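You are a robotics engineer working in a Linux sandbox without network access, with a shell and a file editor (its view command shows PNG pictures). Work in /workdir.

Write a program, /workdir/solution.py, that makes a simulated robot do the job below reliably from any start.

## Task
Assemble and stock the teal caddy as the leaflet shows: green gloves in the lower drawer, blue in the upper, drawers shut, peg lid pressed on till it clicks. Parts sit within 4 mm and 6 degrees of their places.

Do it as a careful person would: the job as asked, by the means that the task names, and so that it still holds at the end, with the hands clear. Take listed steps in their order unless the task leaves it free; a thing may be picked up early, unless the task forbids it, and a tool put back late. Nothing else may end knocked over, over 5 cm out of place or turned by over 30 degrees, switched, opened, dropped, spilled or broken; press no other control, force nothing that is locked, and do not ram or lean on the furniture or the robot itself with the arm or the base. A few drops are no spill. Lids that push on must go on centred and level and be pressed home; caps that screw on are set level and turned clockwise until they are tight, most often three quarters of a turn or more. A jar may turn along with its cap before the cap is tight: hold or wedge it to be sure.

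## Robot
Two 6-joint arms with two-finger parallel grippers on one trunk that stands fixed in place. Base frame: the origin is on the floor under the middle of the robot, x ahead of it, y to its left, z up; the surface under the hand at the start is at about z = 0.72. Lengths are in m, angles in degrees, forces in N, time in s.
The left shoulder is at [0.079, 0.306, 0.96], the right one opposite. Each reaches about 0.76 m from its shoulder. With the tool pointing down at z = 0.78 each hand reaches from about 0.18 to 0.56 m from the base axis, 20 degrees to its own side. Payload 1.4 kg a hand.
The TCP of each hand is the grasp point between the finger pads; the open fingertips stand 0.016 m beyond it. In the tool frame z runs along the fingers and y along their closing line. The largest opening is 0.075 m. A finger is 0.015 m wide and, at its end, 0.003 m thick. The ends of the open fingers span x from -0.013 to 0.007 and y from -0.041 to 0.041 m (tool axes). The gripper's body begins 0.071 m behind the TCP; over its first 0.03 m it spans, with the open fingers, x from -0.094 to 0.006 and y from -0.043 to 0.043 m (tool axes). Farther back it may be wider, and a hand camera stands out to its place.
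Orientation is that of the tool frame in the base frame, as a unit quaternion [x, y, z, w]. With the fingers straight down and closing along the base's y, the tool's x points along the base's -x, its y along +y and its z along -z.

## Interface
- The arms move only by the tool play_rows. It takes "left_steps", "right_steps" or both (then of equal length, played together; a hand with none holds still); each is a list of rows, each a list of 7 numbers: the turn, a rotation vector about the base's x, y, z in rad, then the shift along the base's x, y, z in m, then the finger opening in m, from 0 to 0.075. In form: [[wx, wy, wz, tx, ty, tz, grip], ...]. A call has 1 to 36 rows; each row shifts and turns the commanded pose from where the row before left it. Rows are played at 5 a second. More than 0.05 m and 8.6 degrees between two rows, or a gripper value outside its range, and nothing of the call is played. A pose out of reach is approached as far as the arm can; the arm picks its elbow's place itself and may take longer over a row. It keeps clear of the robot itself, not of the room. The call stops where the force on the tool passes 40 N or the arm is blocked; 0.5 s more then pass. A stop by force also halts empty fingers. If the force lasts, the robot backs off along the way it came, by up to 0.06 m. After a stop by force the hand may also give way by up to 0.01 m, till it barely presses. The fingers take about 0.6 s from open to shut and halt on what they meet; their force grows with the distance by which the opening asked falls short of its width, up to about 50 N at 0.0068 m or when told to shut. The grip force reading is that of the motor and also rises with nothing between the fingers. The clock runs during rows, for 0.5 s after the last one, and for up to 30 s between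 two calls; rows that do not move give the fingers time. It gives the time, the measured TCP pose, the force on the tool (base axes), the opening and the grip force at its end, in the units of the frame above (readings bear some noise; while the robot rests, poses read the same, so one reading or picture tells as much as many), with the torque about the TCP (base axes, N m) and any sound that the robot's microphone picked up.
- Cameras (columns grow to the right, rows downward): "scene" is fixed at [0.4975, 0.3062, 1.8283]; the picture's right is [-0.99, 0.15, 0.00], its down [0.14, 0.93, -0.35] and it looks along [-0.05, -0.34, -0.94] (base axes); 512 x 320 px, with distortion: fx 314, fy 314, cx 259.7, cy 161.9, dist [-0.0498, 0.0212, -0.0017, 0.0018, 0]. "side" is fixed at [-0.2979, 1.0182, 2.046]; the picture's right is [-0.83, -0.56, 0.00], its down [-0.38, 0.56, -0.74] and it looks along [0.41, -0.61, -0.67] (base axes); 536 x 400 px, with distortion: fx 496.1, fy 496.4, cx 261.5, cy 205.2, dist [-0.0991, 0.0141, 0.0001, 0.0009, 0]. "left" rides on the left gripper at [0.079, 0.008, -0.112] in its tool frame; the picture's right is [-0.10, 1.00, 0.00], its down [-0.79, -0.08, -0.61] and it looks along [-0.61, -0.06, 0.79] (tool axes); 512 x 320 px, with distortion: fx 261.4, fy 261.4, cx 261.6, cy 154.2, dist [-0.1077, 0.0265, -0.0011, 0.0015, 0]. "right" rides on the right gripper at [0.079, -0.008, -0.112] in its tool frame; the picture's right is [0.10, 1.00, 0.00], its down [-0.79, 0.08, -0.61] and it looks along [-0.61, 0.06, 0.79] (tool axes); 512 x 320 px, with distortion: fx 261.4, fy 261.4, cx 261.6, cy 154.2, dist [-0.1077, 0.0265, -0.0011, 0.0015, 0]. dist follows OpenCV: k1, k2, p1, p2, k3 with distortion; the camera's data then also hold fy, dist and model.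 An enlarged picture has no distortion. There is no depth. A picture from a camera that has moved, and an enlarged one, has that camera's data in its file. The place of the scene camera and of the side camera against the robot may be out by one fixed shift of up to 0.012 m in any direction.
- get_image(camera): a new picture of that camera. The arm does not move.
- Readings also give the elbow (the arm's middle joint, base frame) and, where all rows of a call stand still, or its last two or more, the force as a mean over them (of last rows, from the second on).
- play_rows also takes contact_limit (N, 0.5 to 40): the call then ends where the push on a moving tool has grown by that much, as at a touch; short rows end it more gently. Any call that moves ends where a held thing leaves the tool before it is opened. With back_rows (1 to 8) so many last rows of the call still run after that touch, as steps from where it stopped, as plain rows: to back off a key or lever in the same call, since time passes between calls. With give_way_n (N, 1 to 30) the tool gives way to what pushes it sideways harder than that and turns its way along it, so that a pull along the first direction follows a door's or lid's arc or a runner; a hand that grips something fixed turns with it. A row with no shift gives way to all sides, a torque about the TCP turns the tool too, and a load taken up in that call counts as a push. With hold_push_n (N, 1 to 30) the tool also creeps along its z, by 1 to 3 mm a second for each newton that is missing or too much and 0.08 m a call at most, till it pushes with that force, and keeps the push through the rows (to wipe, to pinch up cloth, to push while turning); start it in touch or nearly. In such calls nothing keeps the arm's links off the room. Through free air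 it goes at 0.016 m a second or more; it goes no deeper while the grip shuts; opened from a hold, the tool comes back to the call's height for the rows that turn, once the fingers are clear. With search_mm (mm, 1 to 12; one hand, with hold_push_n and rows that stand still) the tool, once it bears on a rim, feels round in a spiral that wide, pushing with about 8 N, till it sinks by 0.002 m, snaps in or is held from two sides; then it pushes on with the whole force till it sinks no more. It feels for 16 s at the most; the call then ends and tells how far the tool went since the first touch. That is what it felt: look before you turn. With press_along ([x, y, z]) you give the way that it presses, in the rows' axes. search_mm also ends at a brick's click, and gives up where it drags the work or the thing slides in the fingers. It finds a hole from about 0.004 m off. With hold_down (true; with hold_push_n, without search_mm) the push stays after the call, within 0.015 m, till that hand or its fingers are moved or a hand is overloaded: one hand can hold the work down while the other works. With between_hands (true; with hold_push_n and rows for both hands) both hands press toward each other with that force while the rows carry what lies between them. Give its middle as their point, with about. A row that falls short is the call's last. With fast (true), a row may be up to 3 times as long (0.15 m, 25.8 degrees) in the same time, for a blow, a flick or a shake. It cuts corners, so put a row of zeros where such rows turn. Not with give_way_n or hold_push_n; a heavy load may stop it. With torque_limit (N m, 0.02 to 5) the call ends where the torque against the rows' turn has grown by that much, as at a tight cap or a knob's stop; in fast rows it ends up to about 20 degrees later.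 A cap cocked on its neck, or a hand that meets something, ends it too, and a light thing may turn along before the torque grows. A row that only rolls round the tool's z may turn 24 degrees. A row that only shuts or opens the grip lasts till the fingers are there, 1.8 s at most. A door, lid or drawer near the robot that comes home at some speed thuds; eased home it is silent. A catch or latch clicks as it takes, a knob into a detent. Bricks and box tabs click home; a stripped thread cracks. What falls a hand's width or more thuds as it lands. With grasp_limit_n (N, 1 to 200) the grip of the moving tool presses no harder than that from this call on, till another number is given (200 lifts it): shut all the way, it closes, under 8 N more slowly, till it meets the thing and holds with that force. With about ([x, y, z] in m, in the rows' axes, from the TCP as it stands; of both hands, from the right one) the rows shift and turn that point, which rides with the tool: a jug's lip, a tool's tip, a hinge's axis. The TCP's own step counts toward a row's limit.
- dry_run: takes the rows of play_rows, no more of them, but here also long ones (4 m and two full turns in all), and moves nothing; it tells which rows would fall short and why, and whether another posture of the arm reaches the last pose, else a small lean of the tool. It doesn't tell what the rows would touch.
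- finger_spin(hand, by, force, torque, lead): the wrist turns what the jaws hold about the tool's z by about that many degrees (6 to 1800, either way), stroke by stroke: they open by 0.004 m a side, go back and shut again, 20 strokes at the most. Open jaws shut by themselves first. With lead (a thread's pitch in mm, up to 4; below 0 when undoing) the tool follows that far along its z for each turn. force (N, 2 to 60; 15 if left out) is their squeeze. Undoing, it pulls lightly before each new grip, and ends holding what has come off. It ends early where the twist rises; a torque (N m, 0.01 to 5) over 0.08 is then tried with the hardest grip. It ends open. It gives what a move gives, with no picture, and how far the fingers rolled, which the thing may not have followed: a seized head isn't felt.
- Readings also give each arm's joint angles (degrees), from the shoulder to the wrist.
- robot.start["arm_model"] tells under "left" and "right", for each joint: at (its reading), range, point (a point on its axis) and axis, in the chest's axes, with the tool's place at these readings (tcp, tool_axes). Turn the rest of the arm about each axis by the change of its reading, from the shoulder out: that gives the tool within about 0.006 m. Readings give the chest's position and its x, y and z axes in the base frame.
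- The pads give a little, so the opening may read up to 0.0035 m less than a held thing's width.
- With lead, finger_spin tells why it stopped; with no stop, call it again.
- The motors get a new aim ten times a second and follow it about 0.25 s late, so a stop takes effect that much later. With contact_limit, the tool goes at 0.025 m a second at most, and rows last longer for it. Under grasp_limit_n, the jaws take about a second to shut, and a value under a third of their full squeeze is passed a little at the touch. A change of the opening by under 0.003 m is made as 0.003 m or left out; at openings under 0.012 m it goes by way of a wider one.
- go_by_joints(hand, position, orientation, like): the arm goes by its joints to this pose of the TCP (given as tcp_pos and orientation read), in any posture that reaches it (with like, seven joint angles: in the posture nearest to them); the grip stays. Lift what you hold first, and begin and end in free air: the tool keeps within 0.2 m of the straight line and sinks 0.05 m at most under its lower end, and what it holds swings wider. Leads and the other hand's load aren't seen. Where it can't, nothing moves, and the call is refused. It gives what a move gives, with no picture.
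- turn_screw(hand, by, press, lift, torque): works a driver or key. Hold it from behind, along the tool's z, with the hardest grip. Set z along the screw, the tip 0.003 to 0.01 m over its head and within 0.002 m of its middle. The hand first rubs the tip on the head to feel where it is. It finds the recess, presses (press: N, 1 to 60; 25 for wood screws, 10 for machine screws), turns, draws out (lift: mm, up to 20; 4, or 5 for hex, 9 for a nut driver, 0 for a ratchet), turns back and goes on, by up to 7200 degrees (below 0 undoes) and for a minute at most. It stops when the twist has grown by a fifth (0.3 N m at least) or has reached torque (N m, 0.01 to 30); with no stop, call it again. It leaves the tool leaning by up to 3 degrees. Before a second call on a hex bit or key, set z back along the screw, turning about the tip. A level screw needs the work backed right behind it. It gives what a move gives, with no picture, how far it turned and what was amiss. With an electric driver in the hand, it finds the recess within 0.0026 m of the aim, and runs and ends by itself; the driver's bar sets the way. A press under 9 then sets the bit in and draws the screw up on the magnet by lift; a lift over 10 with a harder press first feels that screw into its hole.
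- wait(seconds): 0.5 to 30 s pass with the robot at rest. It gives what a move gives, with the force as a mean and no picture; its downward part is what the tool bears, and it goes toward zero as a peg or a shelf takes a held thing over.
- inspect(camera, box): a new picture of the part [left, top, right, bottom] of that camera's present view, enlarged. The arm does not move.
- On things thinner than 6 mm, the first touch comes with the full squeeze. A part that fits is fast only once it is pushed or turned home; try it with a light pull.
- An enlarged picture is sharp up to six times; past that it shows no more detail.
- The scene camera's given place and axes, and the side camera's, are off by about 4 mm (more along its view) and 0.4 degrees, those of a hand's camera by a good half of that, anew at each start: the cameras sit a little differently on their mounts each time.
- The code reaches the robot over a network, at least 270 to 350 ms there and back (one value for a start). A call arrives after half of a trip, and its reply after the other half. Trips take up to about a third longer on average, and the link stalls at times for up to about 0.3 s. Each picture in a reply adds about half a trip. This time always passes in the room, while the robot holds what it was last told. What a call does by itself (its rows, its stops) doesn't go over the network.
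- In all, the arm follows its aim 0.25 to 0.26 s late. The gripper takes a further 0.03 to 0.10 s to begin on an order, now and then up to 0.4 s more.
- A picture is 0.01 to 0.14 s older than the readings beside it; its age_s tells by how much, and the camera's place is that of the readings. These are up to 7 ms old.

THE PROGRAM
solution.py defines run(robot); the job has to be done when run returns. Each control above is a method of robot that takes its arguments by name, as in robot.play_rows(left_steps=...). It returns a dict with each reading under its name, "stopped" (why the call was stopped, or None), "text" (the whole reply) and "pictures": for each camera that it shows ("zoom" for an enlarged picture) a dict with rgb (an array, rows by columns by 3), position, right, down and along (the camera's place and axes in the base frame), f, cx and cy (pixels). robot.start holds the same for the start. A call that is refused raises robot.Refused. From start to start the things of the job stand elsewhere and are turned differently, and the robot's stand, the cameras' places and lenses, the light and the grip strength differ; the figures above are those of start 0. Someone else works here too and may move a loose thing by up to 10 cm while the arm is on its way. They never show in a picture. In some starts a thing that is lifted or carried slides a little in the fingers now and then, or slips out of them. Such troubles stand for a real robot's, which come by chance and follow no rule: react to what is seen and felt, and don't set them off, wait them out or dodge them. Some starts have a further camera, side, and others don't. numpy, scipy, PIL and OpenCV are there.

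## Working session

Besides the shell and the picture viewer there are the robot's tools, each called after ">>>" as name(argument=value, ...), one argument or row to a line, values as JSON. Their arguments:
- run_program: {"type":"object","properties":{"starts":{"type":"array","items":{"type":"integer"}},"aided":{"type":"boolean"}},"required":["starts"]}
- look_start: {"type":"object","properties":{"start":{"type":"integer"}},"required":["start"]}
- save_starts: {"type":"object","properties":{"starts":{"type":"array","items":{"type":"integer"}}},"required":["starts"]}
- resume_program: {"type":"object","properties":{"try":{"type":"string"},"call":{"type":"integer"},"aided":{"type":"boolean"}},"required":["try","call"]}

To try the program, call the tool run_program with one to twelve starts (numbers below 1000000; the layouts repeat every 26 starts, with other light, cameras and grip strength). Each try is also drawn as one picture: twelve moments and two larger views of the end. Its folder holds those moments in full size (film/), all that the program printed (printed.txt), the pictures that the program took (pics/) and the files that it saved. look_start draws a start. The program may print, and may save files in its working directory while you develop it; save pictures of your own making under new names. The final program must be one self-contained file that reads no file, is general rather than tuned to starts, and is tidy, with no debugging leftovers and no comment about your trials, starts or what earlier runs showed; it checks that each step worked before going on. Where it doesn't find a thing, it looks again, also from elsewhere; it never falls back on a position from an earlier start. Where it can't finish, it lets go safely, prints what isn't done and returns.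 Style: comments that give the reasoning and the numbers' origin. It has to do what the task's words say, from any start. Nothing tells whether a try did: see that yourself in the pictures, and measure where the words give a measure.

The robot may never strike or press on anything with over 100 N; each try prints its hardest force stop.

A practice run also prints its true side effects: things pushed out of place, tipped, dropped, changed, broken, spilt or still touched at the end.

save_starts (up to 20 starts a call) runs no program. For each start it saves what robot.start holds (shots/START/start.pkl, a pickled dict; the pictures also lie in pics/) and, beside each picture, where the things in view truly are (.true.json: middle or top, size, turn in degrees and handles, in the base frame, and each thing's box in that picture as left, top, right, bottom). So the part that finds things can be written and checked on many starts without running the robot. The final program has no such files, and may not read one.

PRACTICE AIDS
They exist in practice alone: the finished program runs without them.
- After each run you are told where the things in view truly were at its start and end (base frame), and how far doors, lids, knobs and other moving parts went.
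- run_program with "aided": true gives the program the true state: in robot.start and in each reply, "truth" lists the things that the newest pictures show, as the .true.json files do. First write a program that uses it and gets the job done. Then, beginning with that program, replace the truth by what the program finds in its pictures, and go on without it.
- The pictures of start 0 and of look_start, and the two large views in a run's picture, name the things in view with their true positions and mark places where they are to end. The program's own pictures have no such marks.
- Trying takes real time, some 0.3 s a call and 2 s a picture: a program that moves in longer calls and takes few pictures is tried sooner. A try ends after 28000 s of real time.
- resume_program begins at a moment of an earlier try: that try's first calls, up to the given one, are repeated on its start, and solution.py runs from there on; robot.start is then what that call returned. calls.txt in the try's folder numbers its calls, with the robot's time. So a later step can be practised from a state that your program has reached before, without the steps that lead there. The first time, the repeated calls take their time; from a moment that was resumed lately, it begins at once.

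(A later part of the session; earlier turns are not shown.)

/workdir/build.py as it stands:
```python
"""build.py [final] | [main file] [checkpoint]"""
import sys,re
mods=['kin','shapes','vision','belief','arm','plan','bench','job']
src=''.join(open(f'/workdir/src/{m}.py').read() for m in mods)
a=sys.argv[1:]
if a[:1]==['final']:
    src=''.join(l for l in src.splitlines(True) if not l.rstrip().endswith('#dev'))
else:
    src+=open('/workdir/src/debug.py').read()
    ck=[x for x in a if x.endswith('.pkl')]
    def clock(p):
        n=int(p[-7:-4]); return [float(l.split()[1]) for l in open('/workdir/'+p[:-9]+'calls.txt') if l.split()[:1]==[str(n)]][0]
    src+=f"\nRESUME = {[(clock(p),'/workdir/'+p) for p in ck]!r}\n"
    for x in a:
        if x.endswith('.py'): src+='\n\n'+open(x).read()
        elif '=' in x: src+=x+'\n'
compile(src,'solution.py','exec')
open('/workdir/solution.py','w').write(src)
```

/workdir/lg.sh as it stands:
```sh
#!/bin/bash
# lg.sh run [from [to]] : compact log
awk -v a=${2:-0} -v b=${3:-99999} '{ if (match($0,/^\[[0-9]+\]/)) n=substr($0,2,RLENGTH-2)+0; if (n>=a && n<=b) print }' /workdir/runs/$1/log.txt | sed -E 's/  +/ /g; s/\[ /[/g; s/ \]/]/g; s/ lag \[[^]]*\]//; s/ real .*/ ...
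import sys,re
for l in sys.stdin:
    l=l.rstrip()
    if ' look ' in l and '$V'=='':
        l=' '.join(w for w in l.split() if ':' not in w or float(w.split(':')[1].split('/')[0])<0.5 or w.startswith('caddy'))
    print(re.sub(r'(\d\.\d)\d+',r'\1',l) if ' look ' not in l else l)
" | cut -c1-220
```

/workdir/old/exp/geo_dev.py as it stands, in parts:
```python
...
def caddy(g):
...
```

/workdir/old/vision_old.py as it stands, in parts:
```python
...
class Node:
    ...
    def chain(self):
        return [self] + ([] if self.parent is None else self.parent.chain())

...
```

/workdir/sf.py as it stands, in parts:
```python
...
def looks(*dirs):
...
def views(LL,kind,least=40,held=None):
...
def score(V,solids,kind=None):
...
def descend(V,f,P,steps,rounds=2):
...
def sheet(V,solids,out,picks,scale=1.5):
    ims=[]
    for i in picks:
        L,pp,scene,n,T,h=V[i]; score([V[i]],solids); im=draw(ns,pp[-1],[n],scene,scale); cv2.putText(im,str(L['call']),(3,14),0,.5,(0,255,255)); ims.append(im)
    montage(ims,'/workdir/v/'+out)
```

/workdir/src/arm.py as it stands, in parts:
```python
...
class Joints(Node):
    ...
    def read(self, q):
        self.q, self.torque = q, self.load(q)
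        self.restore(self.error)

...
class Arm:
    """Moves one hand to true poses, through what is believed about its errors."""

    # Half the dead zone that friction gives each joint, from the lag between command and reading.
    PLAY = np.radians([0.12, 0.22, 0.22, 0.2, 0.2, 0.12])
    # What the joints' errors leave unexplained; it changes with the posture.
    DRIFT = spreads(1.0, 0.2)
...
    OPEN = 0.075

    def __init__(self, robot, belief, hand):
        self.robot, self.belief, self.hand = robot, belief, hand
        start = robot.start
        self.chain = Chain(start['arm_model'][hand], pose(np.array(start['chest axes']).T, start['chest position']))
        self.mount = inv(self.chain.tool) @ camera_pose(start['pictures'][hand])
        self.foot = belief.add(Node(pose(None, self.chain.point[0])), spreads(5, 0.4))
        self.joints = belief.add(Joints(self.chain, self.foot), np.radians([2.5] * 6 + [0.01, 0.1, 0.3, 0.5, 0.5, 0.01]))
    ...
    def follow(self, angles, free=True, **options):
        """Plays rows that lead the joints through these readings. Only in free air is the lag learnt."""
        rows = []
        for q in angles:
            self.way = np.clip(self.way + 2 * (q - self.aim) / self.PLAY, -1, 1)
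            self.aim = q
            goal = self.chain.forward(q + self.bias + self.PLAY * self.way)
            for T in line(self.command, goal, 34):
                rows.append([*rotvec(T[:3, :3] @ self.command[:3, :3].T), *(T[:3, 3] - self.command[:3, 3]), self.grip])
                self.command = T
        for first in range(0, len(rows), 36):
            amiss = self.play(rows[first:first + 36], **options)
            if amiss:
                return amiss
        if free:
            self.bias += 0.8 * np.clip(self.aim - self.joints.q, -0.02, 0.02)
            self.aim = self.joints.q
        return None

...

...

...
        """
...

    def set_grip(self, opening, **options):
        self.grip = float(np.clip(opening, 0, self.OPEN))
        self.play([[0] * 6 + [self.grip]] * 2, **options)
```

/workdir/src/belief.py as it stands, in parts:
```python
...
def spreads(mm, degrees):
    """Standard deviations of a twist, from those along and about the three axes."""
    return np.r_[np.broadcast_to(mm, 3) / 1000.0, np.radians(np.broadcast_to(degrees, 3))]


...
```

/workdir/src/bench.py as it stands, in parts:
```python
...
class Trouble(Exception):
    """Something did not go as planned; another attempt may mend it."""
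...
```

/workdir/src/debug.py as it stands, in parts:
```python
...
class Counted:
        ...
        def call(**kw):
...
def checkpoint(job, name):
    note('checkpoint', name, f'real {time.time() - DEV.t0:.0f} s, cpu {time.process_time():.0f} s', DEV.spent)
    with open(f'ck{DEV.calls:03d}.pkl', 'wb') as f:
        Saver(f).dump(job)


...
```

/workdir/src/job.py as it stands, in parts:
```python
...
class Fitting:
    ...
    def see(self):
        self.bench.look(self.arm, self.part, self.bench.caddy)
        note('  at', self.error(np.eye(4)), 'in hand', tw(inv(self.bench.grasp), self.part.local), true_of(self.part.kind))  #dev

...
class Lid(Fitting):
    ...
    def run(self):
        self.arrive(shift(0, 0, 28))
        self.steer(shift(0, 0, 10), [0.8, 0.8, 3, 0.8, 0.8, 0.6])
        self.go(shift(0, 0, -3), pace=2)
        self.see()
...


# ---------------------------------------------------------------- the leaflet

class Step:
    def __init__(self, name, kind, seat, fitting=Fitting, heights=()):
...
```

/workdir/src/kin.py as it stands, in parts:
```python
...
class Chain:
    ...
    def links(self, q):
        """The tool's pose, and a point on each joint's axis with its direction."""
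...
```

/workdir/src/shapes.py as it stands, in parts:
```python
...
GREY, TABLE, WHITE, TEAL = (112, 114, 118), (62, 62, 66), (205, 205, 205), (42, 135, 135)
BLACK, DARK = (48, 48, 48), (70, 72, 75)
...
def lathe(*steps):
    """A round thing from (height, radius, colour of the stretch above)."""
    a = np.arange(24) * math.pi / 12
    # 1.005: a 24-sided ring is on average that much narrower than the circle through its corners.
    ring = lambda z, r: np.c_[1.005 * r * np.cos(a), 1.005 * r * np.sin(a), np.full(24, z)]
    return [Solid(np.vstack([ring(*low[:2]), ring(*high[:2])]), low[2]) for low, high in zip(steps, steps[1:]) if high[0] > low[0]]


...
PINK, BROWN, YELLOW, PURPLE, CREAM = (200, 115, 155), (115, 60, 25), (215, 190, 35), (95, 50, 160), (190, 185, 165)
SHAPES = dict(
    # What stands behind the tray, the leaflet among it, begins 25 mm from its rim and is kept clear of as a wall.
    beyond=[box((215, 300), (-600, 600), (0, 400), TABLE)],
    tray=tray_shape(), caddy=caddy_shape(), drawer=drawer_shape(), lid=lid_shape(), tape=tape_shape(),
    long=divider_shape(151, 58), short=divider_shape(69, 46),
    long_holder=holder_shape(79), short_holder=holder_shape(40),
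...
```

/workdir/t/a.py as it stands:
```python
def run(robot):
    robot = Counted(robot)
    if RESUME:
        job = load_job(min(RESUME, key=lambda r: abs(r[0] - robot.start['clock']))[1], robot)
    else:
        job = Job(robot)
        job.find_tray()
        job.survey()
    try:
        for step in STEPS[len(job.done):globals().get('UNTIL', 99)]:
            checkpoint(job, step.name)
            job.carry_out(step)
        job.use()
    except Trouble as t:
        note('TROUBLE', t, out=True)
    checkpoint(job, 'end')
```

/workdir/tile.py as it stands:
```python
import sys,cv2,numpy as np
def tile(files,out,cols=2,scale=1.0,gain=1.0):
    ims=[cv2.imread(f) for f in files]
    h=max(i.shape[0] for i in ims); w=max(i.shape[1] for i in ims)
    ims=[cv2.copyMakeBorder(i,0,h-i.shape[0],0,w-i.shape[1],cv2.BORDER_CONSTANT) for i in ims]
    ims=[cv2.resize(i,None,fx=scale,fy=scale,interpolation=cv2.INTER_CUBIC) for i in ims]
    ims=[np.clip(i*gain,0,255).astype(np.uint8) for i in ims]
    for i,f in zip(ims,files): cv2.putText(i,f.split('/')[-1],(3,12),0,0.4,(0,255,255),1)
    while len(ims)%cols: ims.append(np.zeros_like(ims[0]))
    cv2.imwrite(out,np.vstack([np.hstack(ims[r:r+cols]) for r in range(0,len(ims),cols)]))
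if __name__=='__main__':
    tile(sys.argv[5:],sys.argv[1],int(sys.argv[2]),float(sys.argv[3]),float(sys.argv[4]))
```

>>> resume_program(
  try="023_start21",
  call=261,
  aided=true,
)

```text
start 21: the program crashed; ended at 515 s after 13 calls; force stops 0; side effects: org top is still touched; picture: runs/024_start21/film.png
truly, at the start (base frame, m): long divider middle [0.57, -0.21, 0.753], turned 0.0 degrees; short divider middle [0.405, -0.07, 0.747], turned -90.0 degrees; short divider middle [0.405, -0.112, 0.747], turned -90.0 degrees; short divider middle [0.405, -0.154, 0.747], turned -90.0 degrees; white drawer middle [0.565, 0.32, 0.746], turned -90.0 degrees; white drawer middle [0.565, 0.193, 0.746], turned -90.0 degrees; green glove bundle middle [0.38, 0.325, 0.734], turned -90.0 degrees; blue glove bundle middle [0.38, 0.23, 0.734], turned -90.0 degrees; plaster tape roll middle [0.355, 0.15, 0.736], turned -90.0 degrees; pink lotion bottle middle [0.43, -0.335, 0.78], turned -90.0 degrees; red dressing carton middle [0.43, -0.255, 0.764], turned -90.0 degrees; brown antiseptic bottle middle [0.345, -0.205, 0.763], turned -90.0 degrees; yellow cotton bud tub middle [0.345, -0.27, 0.764], turned -90.0 degrees; purple gauze roll middle [0.345, -0.34, 0.761], turned -90.0 degrees; peg lid middle [0.575, -0.31, 0.746], turned -90.0 degrees; grey parts tray middle [0.48, -0.005, 0.729], turned -90.0 degrees
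truly, at the end (base frame, m): long divider middle [0.567, -0.067, 0.757], turned 90.0 degrees; short divider middle [0.604, -0.067, 0.751], turned -90.0 degrees; short divider middle [0.53, -0.041, 0.751], turned -90.0 degrees; short divider middle [0.53, -0.093, 0.751], turned -90.0 degrees; white drawer middle [0.555, 0.061, 0.8], turned -90.0 degrees; white drawer middle [0.554, 0.062, 0.75], turned -90.0 degrees; green glove bundle middle [0.559, 0.06, 0.742], turned -91.0 degrees; blue glove bundle middle [0.562, 0.061, 0.792], turned -90.0 degrees; plaster tape roll middle [0.355, 0.15, 0.736], turned -90.0 degrees; pink lotion bottle middle [0.43, -0.335, 0.78], turned -90.0 degrees; red dressing carton middle [0.43, -0.255, 0.764], turned -90.0 degrees; brown antiseptic bottle middle [0.345, -0.205, 0.763], turned -90.0 degrees; peg lid middle [0.568, 0.062, 0.847], turned -91.0 degrees; teal caddy middle [0.567, -0.016, 0.776], turned -90.0 degrees; grey parts tray middle [0.48, -0.005, 0.729], turned -90.0 degrees; desk organiser middle [0.866, 0.192, 0.776], turned -90.0 degrees
.09 -0.31] tau [-0.1   0.42  0.33  0.11 -0.03 -0.04] None None
2 moved [ 1.32 -0.32 -2.95] F [1.5 0.3 2.1] M [ 0.06 -0.06  0.03] dq [-0.15 -0.44 -0.67 -2.02 -0.24 -0.34] tau [-0.37 -1.46 -1.26 -0.66  0.08 -0.03] None None
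4 moved [ 0.62 -0.12 -3.95] F [0.8 0.6 3.5] M [ 0.13 -0.05  0.01] dq [-0.08 -1.18 -1.37 -3.48 -0.1  -0.28] tau [ 0.02 -2.31 -1.75 -0.83 -0.04  0.06] None None
    [(565, 60, 848, -90.0, 0)] [(566, -17, 776, -90.0, 0)] [-0.12 -0.09  1.23 -0.24  0.34  0.15]
6 moved [ 0.22 -0.02 -4.95] F [0.4 1.7 7.3] M [ 0.11 -0.14  0.02] dq [-0.06 -1.94 -1.97 -5.11 -0.04 -0.2 ] tau [ 0.72 -4.68 -3.39 -1.52 -0.17  0.06] None None
8 moved [-0.08  0.08 -6.15] F [0.6 0.9 6.7] M [ 0.16 -0.13  0.  ] dq [-0.04 -2.76 -2.33 -7.05 -0.01 -0.28] tau [ 0.23 -4.31 -3.09 -1.39 -0.06  0.08] None None
10 moved [-1.48 -0.42 -7.65] F [-0.2 -0.2  8.2] M [ 0.16 -0.11  0.04] dq [-0.05 -3.79 -2.33 -9.   -0.12 -0.2 ] tau [ 0.01 -5.07 -3.33 -1.34 -0.02  0.03] None None
    [(565, 60, 848, -90.0, 0)] [(566, -17, 776, -90.0, 0)] [ 0.79 -1.24 -2.77 -0.01  0.3  -0.08]
13 moved [ 2.72  1.18 -1.15] F [ 0.9  1.6 -1. ] M [-0.04 -0.04  0.02] dq [ -0.09  -5.21  -3.72 -12.1    0.16  -0.49] tau [ 0.49  0.46 -0.03 -0.18 -0.12 -0.02] None stopped in row 8 (right hand): the arm was blocked; the commanded pose is now the measured one
16 moved [ 3.12  2.38 -3.95] F [-3.  -1.7  2.8] M [-0.18  0.11 -0.08] dq [ -0.01  -5.65  -5.8  -13.74   0.49   0.11] tau [ 0.17 -1.2  -0.06  0.44  0.07 -0.01] snap stopped in row 33 (right hand): the arm was blocked; the commanded pose is now the measured one
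Traceback (most recent call last):
  File "solution.py", line 1675, in run
    arm.play(rows); r = arm.reply
    ~~~~~~~~^^^^^^
  File "solution.py", line 859, in play
    self.reply = self.robot.play_rows(**{self.hand + '_steps': np.array(rows, float).tolist()}, **options)
                 ~~~~~~~~~~~~~~~~~~~~^^^^^^^^^^^^^^^^^^^^^^^^^^^^^^^^^^^^^^^^^^^^^^^^^^^^^^^^^^^^^^^^^^^^^
  File "solution.py", line 1576, in call
    r = getattr(self.robot, name)(**kw)
Refused: the rows must be a list of 1 to 36 entries
```

```bash
cd /workdir
python3 - <<'E'
s=open('src/arm.py').read()
s=s.replace('''    DRIFT = spreads(1.0, 0.2)
''','''    DRIFT = spreads(1.0, 0.2)
    # The motors' torque for each radian that a joint is held back (N m), from force readings against a fixed thing.
    STIFFNESS = np.array([80, 80, 80, 10, 10, 10])
''')
s=s.replace('''        if amiss or 'hold_push_n' in options:
''','''        if amiss:
''')
s=s.replace('''    def set_grip(self''','''    def press(self, force):
        """Pushes on what the tool touches with this force (N, base axes), eases off and tells what was heard.

        The wrist is eight times softer than the elbow, so a straight command would push sideways as well.
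        """
        q = self.joints.q
        T, points, axes = self.chain.links(q)
        lag = np.cross(axes, T[:3, 3] - points) @ force / self.STIFFNESS
        self.follow([q + share * lag for share in np.sin(np.linspace(0, math.pi, 21)[1:]) ** 2], free=False)
        return self.reply.get('heard') or ''

    def set_grip(self''')
open('src/arm.py','w').write(s)
s=open('src/job.py').read()
a=s.index("        checkpoint(self.bench, 'lid down')"); b=s.index("\n\n# ---------------------------------------------------------------- the leaflet")
s=s[:a]+'''        for force in 17, 22, 27:
            if 'snap' in self.arm.press(np.array([0, 0, -force])):
                return self.see()
        raise Trouble('the lid does not click')
'''+s[b:]
open('src/job.py','w').write(s)
E
python3 build.py t/a.py runs/020_start21/ck233.pkl
```

```text
(no output)
```

>>> resume_program(
  try="020_start21",
  call=233,
  aided=true,
)

```text
start 21: the program ran to its end; ended at 640 s after 95 calls; force stops 0; side effects: org antiseptic is still touched; picture: runs/025_start21/film.png
truly, at the start (base frame, m): long divider middle [0.57, -0.21, 0.753], turned 0.0 degrees; short divider middle [0.405, -0.07, 0.747], turned -90.0 degrees; short divider middle [0.405, -0.112, 0.747], turned -90.0 degrees; short divider middle [0.405, -0.154, 0.747], turned -90.0 degrees; white drawer middle [0.565, 0.32, 0.746], turned -90.0 degrees; white drawer middle [0.565, 0.193, 0.746], turned -90.0 degrees; green glove bundle middle [0.38, 0.325, 0.734], turned -90.0 degrees; blue glove bundle middle [0.38, 0.23, 0.734], turned -90.0 degrees; plaster tape roll middle [0.355, 0.15, 0.736], turned -90.0 degrees; pink lotion bottle middle [0.43, -0.335, 0.78], turned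 -90.0 degrees; red dressing carton middle [0.43, -0.255, 0.764], turned -90.0 degrees; brown antiseptic bottle middle [0.345, -0.205, 0.763], turned -90.0 degrees; yellow cotton bud tub middle [0.345, -0.27, 0.764], turned -90.0 degrees; purple gauze roll middle [0.345, -0.34, 0.761], turned -90.0 degrees; peg lid middle [0.575, -0.31, 0.746], turned -90.0 degrees; grey parts tray middle [0.48, -0.005, 0.729], turned -90.0 degrees
truly, at the end (base frame, m): long divider middle [0.566, -0.068, 0.757], turned 90.0 degrees; short divider middle [0.604, -0.068, 0.751], turned -90.0 degrees; short divider middle [0.529, -0.043, 0.751], turned -90.0 degrees; short divider middle [0.53, -0.095, 0.751], turned -90.0 degrees; white drawer middle [0.554, 0.06, 0.8], turned -90.0 degrees; white drawer middle [0.553, 0.061, 0.75], turned -90.0 degrees; blue glove bundle middle [0.561, 0.06, 0.792], turned -90.0 degrees; plaster tape roll middle [0.566, 0.059, 0.846], turned -82.0 degrees; pink lotion bottle middle [0.43, -0.335, 0.78], turned -90.0 degrees; red dressing carton middle [0.43, -0.255, 0.764], turned -90.0 degrees; brown antiseptic bottle middle [0.528, -0.016, 0.774], turned -88.0 degrees; yellow cotton bud tub middle [0.529, -0.069, 0.768], turned -91.0 degrees; purple gauze roll middle [0.522, -0.127, 0.765], turned -82.0 degrees; peg lid middle [0.566, 0.06, 0.847], turned -90.0 degrees; teal caddy middle [0.566, -0.017, 0.776], turned -90.0 degrees; grey parts tray middle [0.48, -0.005, 0.729], turned -90.0 degrees
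[260] done the peg lid [ 1.04  0.65 -0.16  0.16 -0.34  0.21]
[281] done the tape roll [ 0.67  1.1   2.24  0.18  0.28 -0.07]
[301] done the purple gauze roll [-1.57 -1.14 -2.62  0.96 -2.43  0.01]
[318] done the yellow tub [ 0.31  0.13 -0.14  0.13 -0.38  0.02]
[328] TROUBLE the brown is not where it was
```

```bash
cd /workdir && V=1 ./lg.sh 025_start21 244 | grep -v "route top" | sed -E 's/ (long|short|blue|green|red|pink|drawer):[0-9.]+\/[0-9]+//g'
```

```text
[245] look right hand:0.75/161 caddy:0.76/373 lid:0.72/354
[245] at [-4.3 0.3 22.4 0.2 0.9 0.5] in hand [1.0 0.8 0.2 0.4 0.0 0.2] [(561, 60, 869, -90.0, 1)]
[246] r tcp [556.1 63.2 866.3] F [-3.6, -3.3, 0.0] op 21.2
[248] look right hand:0.75/161 caddy:0.73/360 lid:0.73/412
[248] at [-2.0 -2.2 10.5 -0.2 0.0 0.2] in hand [0.5 0.7 0.1 0.5 -0.0 0.3] [(563, 58, 857, -90.0, 1)]
[249] r tcp [558.2 64.8 866.1] F [-2.1, -1.3, -2.0] op 21.2
[251] look right hand:0.75/161 caddy:0.70/379 lid:0.69/387
[251] at [0.6 -0.7 9.9 -0.2 0.1 -0.1] in hand [1.0 1.0 0.2 0.4 0.1 0.3] [(566, 59, 856, -91.0, 0)]
[252] r tcp [558.4 66. 857.5] F [2.3, 0.8, 1.2] op 21.2
[254] look right hand:0.74/161 caddy:0.71/361 lid:0.75/417
[254] at [-0.2 0.3 1.8 -0.2 0.1 0.2] in hand [0.0 0.5 0.6 0.2 0.4 0.4] [(565, 60, 848, -90.0, 0)]
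[255] r tcp [559.3 65.3 856.9] F [-5.8, -5.1, -3.0] op 21.2 heard: snap
[257] look right hand:0.76/160 caddy:0.66/341 lid:0.71/413
[257] at [-0.1 0. 1.3 -0.3 0.4 0.4] in hand [-0.1 0.4 0.7 0.2 0.6 0.5] [(566, 60, 847, -90.0, 0)]
[258] r tcp [561. 68.3 860.8] F [0.9, 0.7, -0.4] op 29.2
[259] r tcp [562.7 70.9 899.6] F [2.4, 1.8, -1.2] op 29.2
[260] look right hand:0.81/184 lid:0.76/186
[260] done the peg lid [1.0 0.6 -0.1 0.1 -0.3 0.2]
[260] checkpoint the tape roll
[260] plan the tape roll left 1.2 turn 0.0 last [0. 0. 0.] at [0. 0. 19.] azimuth -50.0 tilt 35.0
[261] r tcp [202.1 -448.8 959.3] F [0.6, 0.4, -0.8] op 29.2
[262] r tcp [201.9 -449.0 959.2] F [0.7, -0.5, -0.2] op 29.2
[263] l tcp [348.3 155.1 789.3] F [1.5, -0.5, -0.9] op 66.6
[264] look left hand:0.73/169 tape:0.97/172 lid:0.64/27 caddy:0.80/111
[265] l tcp [346.0 155.8 762.3] F [0.1, 0.3, 2.0] op 66.6
[266] look left hand:0.74/169 tape:0.95/168 lid:0.31/13 caddy:0.85/103
[267] l tcp [345.4 156.8 742.1] F [-0.9, 0.1, 1.5] op 66.6
[268] l tcp [349.3 154.5 744.2] F [0.6, -0.1, 0.6] op 66.6
[269] l tcp [346.8 156.0 742.9] F [0.9, 0.2, -0.3] op 66.6
[270] l tcp [346.7 156.4 742.7] F [0.5, 0.9, 0.2] op 46.8
[271] l tcp [556.5 67.8 912.2] F [-1.0, 0.3, 0.2] op 46.8
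[272] look left hand:0.65/145 purple:0.52/13 lid:0.75/159 caddy:0.75/58 tape:0.82/159
[272] at [-0.8 0.0 62.8 -0.4 -0.3 -0.4] in hand [2.1 -2.6 0.5 -0.6 -0.5 0.0] [(564, 60, 906, -83.0, 0)]
[273] l tcp [556.8 67.5 894.9] F [-3.3, 1.2, -0.7] op 46.8
[274] look left hand:0.67/141 lid:0.77/202 caddy:0.75/60 tape:0.83/158
[274] at [0.1 0.5 44.7 0.5 0.3 0.0] in hand [2.3 -2.8 0.1 -0.2 -0.1 0.0] [(565, 61, 889, -82.0, 1)]
[275] l tcp [557.5 67.1 862.1] F [-0.6, 0.7, 0.6] op 46.8
[276] look left hand:0.68/146 lid:0.84/169 caddy:0.46/66 tape:0.83/147
[276] at [1.1 0.1 11.8 -0.0 0.0 -0.0] in hand [2.4 -3. 0.0 -0.4 -0.3 0.0] [(566, 60, 856, -82.0, 1)]
[277] l tcp [557.8 66.5 851.5] F [0.0, -0.4, -0.4] op 46.8
[278] look left hand:0.65/153 lid:0.70/191 caddy:0.51/44 tape:0.81/117
[278] at [2.2 0.3 1.4 0.0 -0.1 -0.0] in hand [2.1 -2.7 0.2 -0.2 -0.1 0.0] [(566, 59, 846, -82.0, 0)]
[279] l tcp [557.3 66.6 850.1] F [-1.2, 0.8, 0.0] op 55.8
[280] l tcp [558.0 65.5 884.0] F [-0.2, -0.3, -0.6] op 55.8
[281] look left hand:0.68/162 tape:0.86/133 lid:0.85/240 caddy:0.74/85
[281] done the tape roll [0.6 1.1 2.2 0.1 0.2 -0.0]
[281] checkpoint the purple gauze roll
[281] plan the purple gauze roll right 1.3 turn 0.0 last [0. 0. 0.] at [0. 0. 68.] azimuth 60.0 tilt 15.0
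[282] l tcp [199.6 449.7 962.2] F [0.0, 0.1, 0.4] op 55.8
[283] r tcp [336.1 -337.0 837.5] F [0.9, 0.2, 0.7] op 53.3
[284] look right hand:0.80/134 yellow:0.81/37 purple:0.61/103 caddy:0.83/60
[285] r tcp [336.2 -336.3 811.9] F [-0.1, -0.4, 0.6] op 53.3
[286] look right hand:0.80/134 yellow:0.89/32 purple:0.61/119 caddy:0.84/42
[287] r tcp [334.2 -337.5 791.5] F [0.3, -0.5, 0.4] op 53.3
[288] r tcp [334.1 -337.2 791.0] F [0.1, -0.1, 0.0] op 32.4
[289] r tcp [520.5 -116.8 869.1] F [-0.8, 0.3, 0.0] op 32.4
[290] look right hand:0.82/117 tape:0.76/15 lid:0.69/50 caddy:0.78/215 purple:0.64/107
[290] at [1.2 2.5 76.4 2.8 -2.1 0.0] in hand [3.2 5.6 1.4 2.8 -1.6 0.0] [(529, -120, 841, -82.0, 1)]
[291] r tcp [521.4 -116.2 849.0] F [-7.0, -2.7, -0.9] op 32.4
[292] look right hand:0.80/118 lid:0.61/15 caddy:0.75/220 purple:0.67/106
[292] at [3.1 5.5 53.4 2.8 -1.6 0.3] in hand [6.6 11.5 -0.1 6. -3.5 -0.] [(529, -121, 821, -82.0, 4)]
[293] r tcp [519.8 -118.7 852.2] F [-2.5, -1.3, -0.6] op 32.4
[294] look right hand:0.76/122 lid:0.71/12 caddy:0.71/230 purple:0.69/106
[294] at [-0.5 0.4 56.3 0.5 -0.5 -0.1] in hand [6.8 11.7 -0.3 6.0 -3.5 -0.] [(526, -124, 824, -82.0, 6)]
[295] r tcp [518.5 -118.0 804.3] F [-1.2, -0.6, -0.8] op 32.4
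[296] look right hand:0.72/123 caddy:0.78/277 purple:0.61/97
[296] at [-2.2 0.4 8.5 -0.4 0.2 0.0] in hand [6.4 11.1 -0.3 5.5 -3.2 -0.0] [(525, -123, 776, -82.0, 7)]
[297] r tcp [519.0 -119.5 795.4] F [-1.4, -0.4, 1.9] op 32.4
[298] look right hand:0.72/123 caddy:0.79/265 purple:0.63/92
[298] at [-2.8 0.6 -0.7 -0.2 0.5 0.0] in hand [6.5 11.4 -0.4 5.7 -3.3 -0.0] [(525, -123, 767, -82.0, 7)]
[299] r tcp [519.8 -119.4 795.6] F [-0.4, -0.7, 0.1] op 42.5
[300] r tcp [519.8 -121.6 829.0] F [-0.3, 0.3, -1.6] op 42.5
[301] look right hand:0.74/134 purple:0.51/94 caddy:0.75/262
[301] done the purple gauze roll [-1.5 -1.1 -2.6 0.9 -2.4 0.0]
[301] checkpoint the yellow tub
[301] plan the yellow tub right 1.3 turn 0.0 last [0. 0. 0.] at [0. 0. 74.] azimuth 0.0 tilt 20.0
[302] r tcp [337.2 -265.2 843.6] F [0.8, -0.6, -0.2] op 57.2
[303] look right hand:0.77/131 tape:0.85/98 brown:0.75/59 yellow:0.82/57 lid:0.67/90 caddy:0.79/88
[304] r tcp [337.6 -264.2 818.0] F [0.0, -0.7, 1.2] op 57.2
[305] look right hand:0.74/131 tape:0.95/102 brown:0.72/69 yellow:0.85/73 lid:0.56/64 caddy:0.80/84
[306] r tcp [335.7 -263.4 797.6] F [1.1, 0.9, 0.6] op 57.2
[307] r tcp [334.8 -264.1 795.6] F [0.2, 0.9, -0.3] op 37.8
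[308] r tcp [520.0 -62.3 871.3] F [0.3, 0.5, 0.2] op 37.8
[309] look right hand:0.81/119 tape:0.90/108 purple:0.34/85 lid:0.79/131 caddy:0.68/72 yellow:0.79/74
[309] at [0.0 -1.0 72.5 -0.4 -0.2 -0.3] in hand [2.7 -0.3 2.1 -0.2 -1.0 -0.0] [(528, -70, 841, -91.0, 1)]
[310] r tcp [520.4 -64.1 851.9] F [4.3, 3.6, 0.5] op 37.8
[311] look right hand:0.85/119 tape:0.93/110 purple:0.31/94 lid:0.75/75 caddy:0.65/88 yellow:0.82/74
[311] at [-1.1 -0.3 52.6 -0.0 0.2 0.3] in hand [2.6 -0.4 2.3 -0.2 -1.1 -0.0] [(527, -69, 821, -91.0, 1)]
[312] r tcp [521.6 -63.8 809.3] F [-4.3, -1.8, 0.6] op 37.8
[313] look right hand:0.83/120 tape:0.92/159 purple:0.31/110 lid:0.67/48 caddy:0.69/217 yellow:0.63/74
[313] at [1.5 -1.2 11.5 -0.2 -0.3 -0.2] in hand [2.7 -0.4 2.4 -0.2 -1.2 -0.0] [(530, -70, 780, -91.0, 1)]
[314] r tcp [520.6 -62.9 798.7] F [-0.2, 0.3, -0.6] op 37.8
[315] look right hand:0.83/120 tape:0.84/166 purple:0.31/115 lid:0.58/48 caddy:0.71/245 yellow:0.69/67
[315] at [0.9 -0.0 0.1 0.0 -0.3 0.0] in hand [3.4 -0.3 2.2 -0.2 -1.4 -0.0] [(529, -69, 768, -91.0, 1)]
[316] r tcp [521.2 -62.9 798.2] F [0.6, 0.3, 0.0] op 45.7
[317] r tcp [521.3 -63.3 831.7] F [-0.5, 0.2, -1.6] op 45.7
[318] look right hand:0.83/133 tape:0.94/131 yellow:0.69/65 purple:0.29/106 lid:0.62/62 caddy:0.68/144
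[318] done the yellow tub [0.3 0.1 -0.1 0.1 -0.3 0.0]
[318] checkpoint the brown bottle
[318] plan the brown bottle right 1.2 turn 0.0 last [0. 0. 0.] at [0. 0. 74.] azimuth 90.0 tilt 40.0
[319] r tcp [336.0 -199.9 844.5] F [-0.7, 0.4, 0.7] op 34.9
[320] look right hand:0.79/180 tape:0.95/81 brown:0.65/62 yellow:0.71/27 purple:0.60/57 lid:0.54/75 caddy:0.80/154
[321] r tcp [336.9 -200.2 819.2] F [0.1, -0.1, -0.1] op 34.9
[322] look right hand:0.78/181 tape:0.83/23 brown:0.68/79 yellow:0.66/25 purple:0.63/59 lid:0.36/44 caddy:0.79/137
[323] r tcp [336.1 -199.8 797.8] F [-1.2, -0.3, 1.5] op 34.9
[324] r tcp [335.1 -201.0 795.9] F [-1.2, 0.9, -0.4] op 18.7
[325] r tcp [519.4 -14.0 821.5] F [-1.1, -1.7, -0.1] op 18.7
[326] look right hand:0.61/173 tape:0.80/16 yellow:0.73/64 lid:0.43/78 caddy:0.75/325 brown:0.48/54
[326] at [-4.0 -3.5 24.4 -1.5 0.5 -0.1] in hand [0.0 -0.2 2.9 -1.0 -0.0 -0.] [(525, -18, 790, -89.0, 0)]
[327] r tcp [522.1 -13.0 805.4] F [-0.1, 0.1, 0.1] op 18.7
[328] look right hand:0.53/169 yellow:0.65/79 purple:0.00/10 lid:0.01/29 caddy:0.68/339 brown:0.43/13
[328] TROUBLE the brown is not where it was
[328] checkpoint end
```

View /workdir/runs/025_start21/film.png

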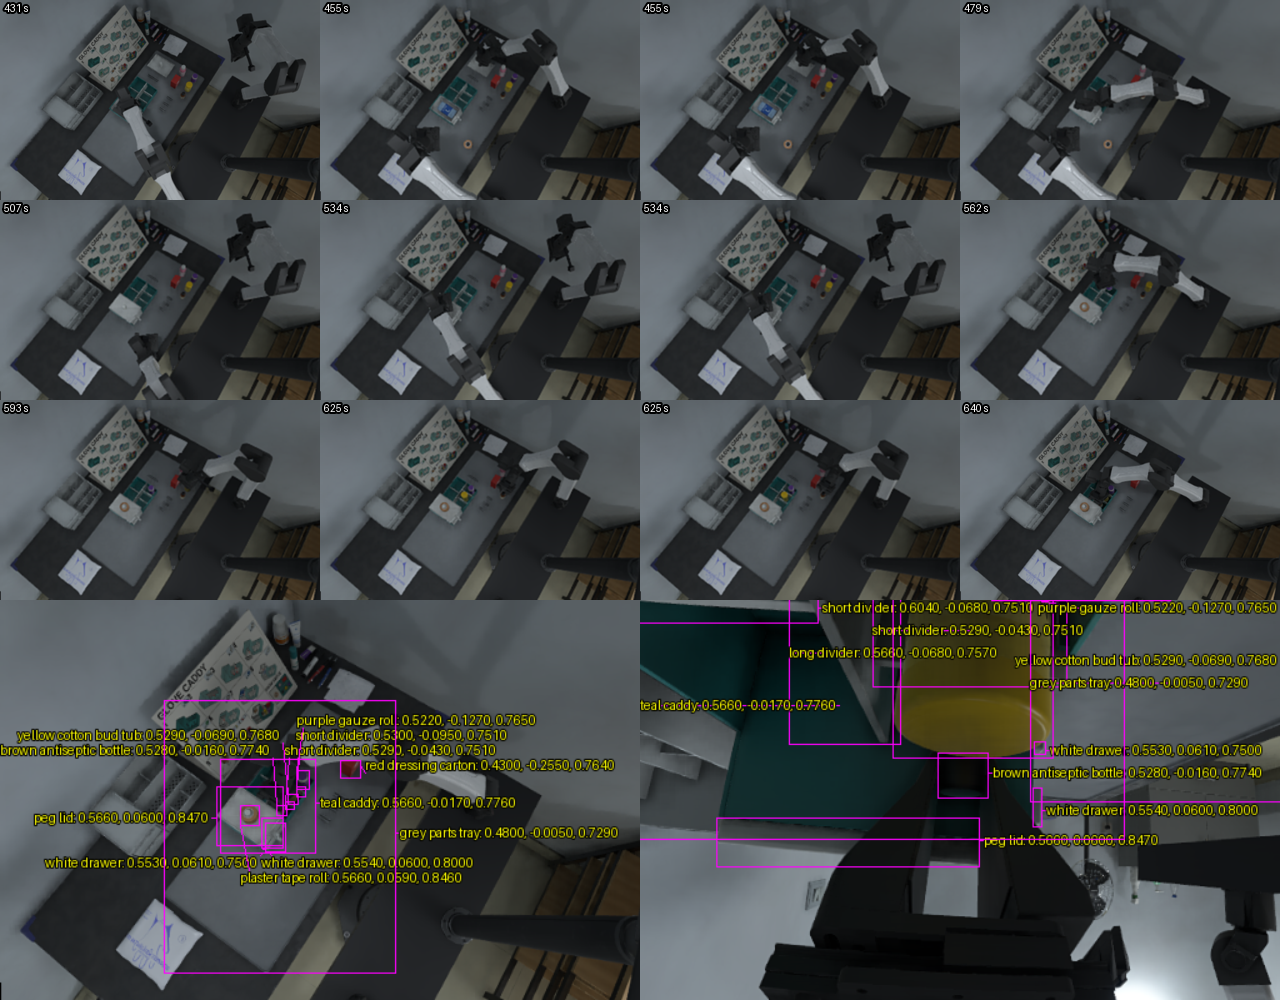

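```bash
cd /workdir && r=runs/025_start21 && python3 tile.py v/t.png 2 1 1 $r/o284_right.jpg $r/o286_right.jpg $r/o290_right.jpg $r/o292_right.jpg $r/o301_right.jpg $r/o322_right.jpg; cat sf.py; cat /tmp/f3.py
```

```text
"""Shape fitting on recorded looks."""
from off import *
def looks(*dirs):
    out=[]
    for d in dirs:
        with open(f'/workdir/runs/{d}/looks.pkl','rb') as f:
            while True:
                try: L=pickle.load(f)
                except EOFError: break
                L['run']=d; out.append(L)
    return out
def views(LL,kind,least=40,held=None):
    V=[]
    for L in LL:
        if L['name']=='survey': continue
        scene=[Node(T,None,SHAPES[k]) for k,T,h in L['things']]+[Node(T,None,hand_shape(o)) for T,o in L['hands']]
        pics=[Picture(dict(p,rgb=cv2.imdecode(p['rgb'],1)),Node(p['pose'])) for p in L['pics']]
        for n,(k,T,h) in zip(scene,L['things']):
            if k==kind and held in (None,h):
                pp=[p for p in pics if p.shows(n) and Outline(p,n,scene).clear.sum()>=least]
                if pp: V.append((L,pp,scene,n,T,h))
    return V
def score(V,solids,kind=None):
    tot=cnt=0; moves=[]
    for L,pp,scene,n,T,h in V:
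        b=Belief(); n.local=T; n.solids=solids
        b.add(n,spreads(2,1) if h else spreads([1.5,1.5,0.5],[0.3,0.3,1]))
        for p in pp: b.add(p.node,spreads(1e-4,1e-5))
        b.fit(pp,[n],scene,(5,3))
        for o in b.outlines(pp,[n],scene):
            o.measure(3); g,w=o.match(1.2); tot+=np.minimum(w[o.clear]/0.5,1).sum(); cnt+=o.clear.sum()
        moves.append(tw(T,n.local))
    return tot/cnt,cnt,np.array(moves)
def descend(V,f,P,steps,rounds=2):
    best=score(V,f(**P))[0]; print(P,round(best,3))
    for r in range(rounds):
        for k,d in steps.items():
            for sgn in 1,-1:
                moved=False
                while True:
                    Q=dict(P); Q[k]=round(P[k]+sgn*d/(1+r),2); s=score(V,f(**Q))[0]
                    if s<=best+0.001: break
                    P,best,moved=Q,s,True
                if moved: break
        print(P,round(best,3),flush=True)
    return P
def sheet(V,solids,out,picks,scale=1.5):
    ims=[]
    for i in picks:
        L,pp,scene,n,T,h=V[i]; score([V[i]],solids); im=draw(ns,pp[-1],[n],scene,scale); cv2.putText(im,str(L['call']),(3,14),0,.5,(0,255,255)); ims.append(im)
    montage(ims,'/workdir/v/'+out)
import sys; sys.path.insert(0,'/workdir')
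from sf import *
LL=looks('020_start21')
def f(H=42.4,t=2.2,L=72.7,W=47.5,hx=92.3,hw=5,z0=12,z1=33.5,b=0):
    x,y=(-L,L),(-W,W)
    return [box(x,y,(b,3),WHITE),box((-hx,-L),(-hw,hw),(z0,z1),WHITE)]+rim(x,y,(3,H),t,WHITE)
V=views(LL,'drawer',45); V=V[::2]
P=descend(V,f,dict(H=42.4,t=2.2,L=72.7,W=47.5,hx=92.3,hw=5,z0=12,z1=33.5,b=0),dict(H=.8,t=.6,L=.6,W=.6,hx=1,hw=.5,z0=1,z1=1,b=.8))
def cut(P,solids):
    return [Solid(np.clip(P,s.corners.min(0)*1000,s.corners.max(0)*1000),s.colour) for s in solids]
def g(r=1.5,L=75,W=52.5,z0=5,z1=7.6,H=17.2,t=2.8,pr=11,ph=45,ch=3):
    x,y=(-L,L),(-W,W)
    return [box((-71.5,71.5),(-49,49),(0,z0),WHITE)]+cut(rounded(x,y,(z0,H),r),[box(x,y,(z0,z1),WHITE)]+rim(x,y,(z1,H),t,WHITE))+lathe((z1,pr,WHITE),(ph-ch,pr,WHITE),(ph,pr-ch,WHITE))
V=views(LL,'lid',70); V=V[-8:]; print([v[0]['call'] for v in V],score(V,SHAPES['lid'])[:2])
P=descend(V,g,dict(r=1.5,L=75,W=52.5,z0=5,z1=7.6,H=17.2,t=2.8,pr=11,ph=45,ch=3),dict(r=1,L=.6,W=.6,z0=.8,z1=.8,H=.8,t=.6,pr=.4,ph=1,ch=1))
print(score(V,g(**P))[1:])
```

View /workdir/v/t.png

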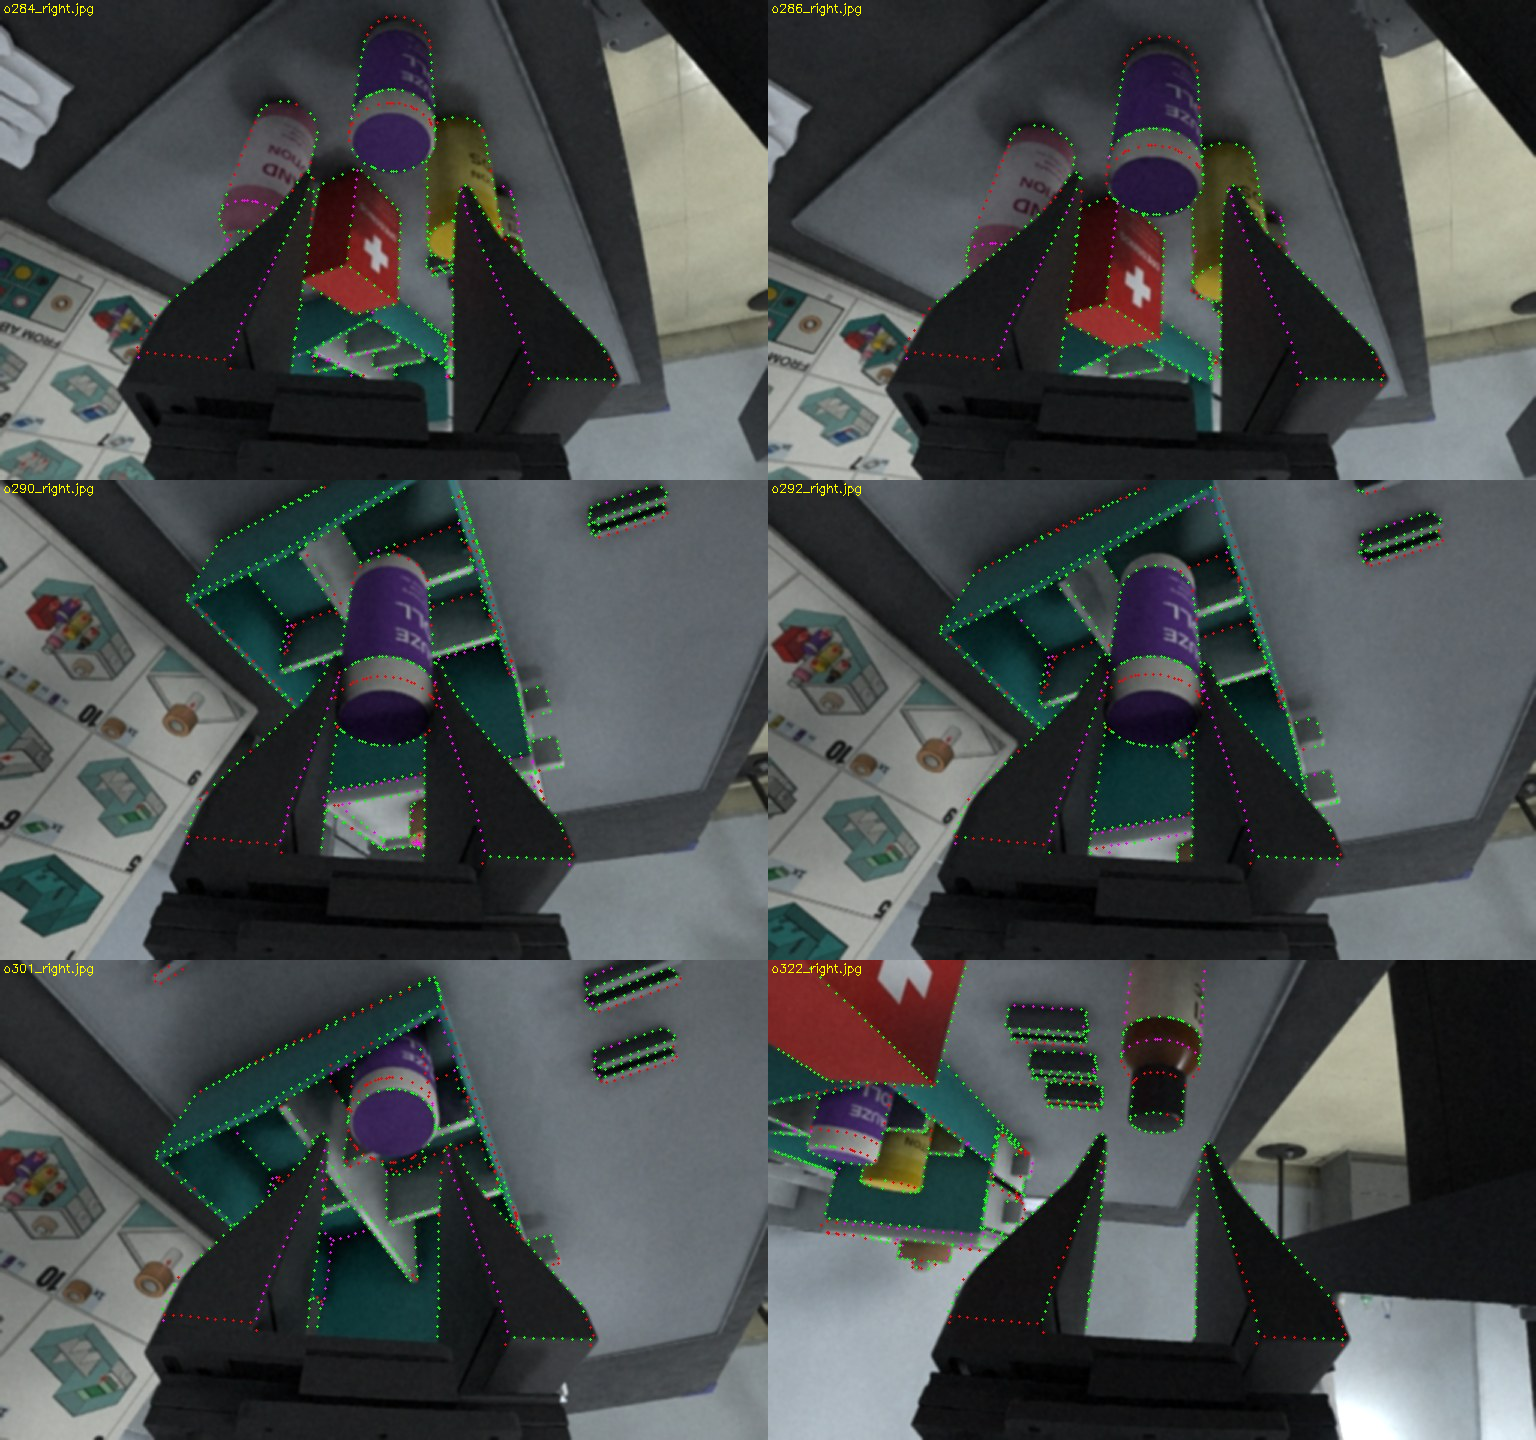

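```bash
cd /workdir && cat > /tmp/f4.py <<'E'
import sys; sys.path.insert(0,'/workdir')
from sf import *
LL=looks('025_start21')
L2=looks('018_start21','018_start14')
def purple(a=12,b=62,r=17.5,H=75,t=16): return lathe((0,r,WHITE),(a,r,PURPLE),(b,r,WHITE),(H-.1,r,PURPLE))+lathe((H-.1,t,PURPLE),(H,t,PURPLE))
V=[v for v in views(LL,'purple',40) if v[0]['call']<291]; V+=views(L2,'purple',40)[:4]; print([v[0]['call'] for v in V],score(V,SHAPES['purple'])[:2])
P=descend(V,purple,dict(a=12,b=62,r=17.5,H=75,t=16),dict(a=2,b=2,r=.5,H=1,t=.8)); print(score(V,purple(**P))[2])
sheet(V,purple(**P),'s1.png',range(min(4,len(V))))
PALE=(200,185,195)
def pink(a=12,b=66,r=19,s=80,n=92,c=11,H=112): return lathe((0,r,PINK),(a,r,PALE),(b,r,PINK),(s,r,PINK),(n,c,WHITE),(H,c,WHITE))
V=(views(LL,'pink',30)+views(L2,'pink',35))[:10]; print([v[0]['call'] for v in V],score(V,SHAPES['pink'])[:2])
P=descend(V,pink,dict(a=12,b=66,r=19,s=80,n=92,c=11,H=112),dict(a=2,b=2,r=.5,s=2,n=2,c=.6,H=1))
sheet(V,pink(**P),'s2.png',range(min(4,len(V))))
def brown(a=8,b=45,r=14.5,s=54,n=63,c=9,H=78): return lathe((0,r,BROWN),(a,r,CREAM),(b,r,BROWN),(s,r,BROWN),(n,c,BLACK),(H,c,BLACK))
V=(views(LL,'brown',30)+views(L2,'brown',30))[:12]; print([v[0]['call'] for v in V],score(V,SHAPES['brown'])[:2])
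P=descend(V,brown,dict(a=8,b=45,r=14.5,s=54,n=63,c=9,H=78),dict(a=2,b=2,r=.5,s=2,n=2,c=.6,H=1))
sheet(V,brown(**P),'s3.png',range(min(4,len(V))))
def yellow(r=18.7,s=66,c=19.5,H=80): return lathe((0,r,YELLOW),(s,r,YELLOW),(s,c,YELLOW),(H,c,YELLOW))
V=(views(LL,'yellow',40))[:12]; print([v[0]['call'] for v in V],score(V,SHAPES['yellow'])[:2])
P=descend(V,yellow,dict(r=18.7,s=66,c=19.5,H=80),dict(r=.5,s=2,c=.5,H=1))
sheet(V,yellow(**P),'s4.png',range(min(4,len(V))))
E
time python3 /tmp/f4.py; python3 tile.py v/t.png 2 0.7 1 v/s1.png v/s2.png v/s3.png v/s4.png
```

```text
Traceback (most recent call last):
  File "/tmp/f4.py", line 4, in <module>
    L2=looks('018_start21','018_start14')
  File "/workdir/sf.py", line 6, in looks
    with open(f'/workdir/runs/{d}/looks.pkl','rb') as f:
         ~~~~^^^^^^^^^^^^^^^^^^^^^^^^^^^^^^^^^^^^^
FileNotFoundError: [Errno 2] No such file or directory: '/workdir/runs/018_start21/looks.pkl'

real	0m1.092s
user	0m1.130s
sys	0m0.108s
[ WARN:0@0.011] global loadsave.cpp:275 findDecoder imread_('v/s1.png'): can't open/read file: check file path/integrity
[ WARN:0@0.011] global loadsave.cpp:275 findDecoder imread_('v/s2.png'): can't open/read file: check file path/integrity
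[ WARN:0@0.011] global loadsave.cpp:275 findDecoder imread_('v/s3.png'): can't open/read file: check file path/integrity
[ WARN:0@0.011] global loadsave.cpp:275 findDecoder imread_('v/s4.png'): can't open/read file: check file path/integrity
Traceback (most recent call last):
  File "/workdir/tile.py", line 12, in <module>
    tile(sys.argv[5:],sys.argv[1],int(sys.argv[2]),float(sys.argv[3]),float(sys.argv[4]))
    ~~~~^^^^^^^^^^^^^^^^^^^^^^^^^^^^^^^^^^^^^^^^^^^^^^^^^^^^^^^^^^^^^^^^^^^^^^^^^^^^^^^^^
  File "/workdir/tile.py", line 4, in tile
    h=max(i.shape[0] for i in ims); w=max(i.shape[1] for i in ims)
  File "/workdir/tile.py", line 4, in <genexpr>
    h=max(i.shape[0] for i in ims); w=max(i.shape[1] for i in ims)
          ^^^^^^^
AttributeError: 'NoneType' object has no attribute 'shape'
```

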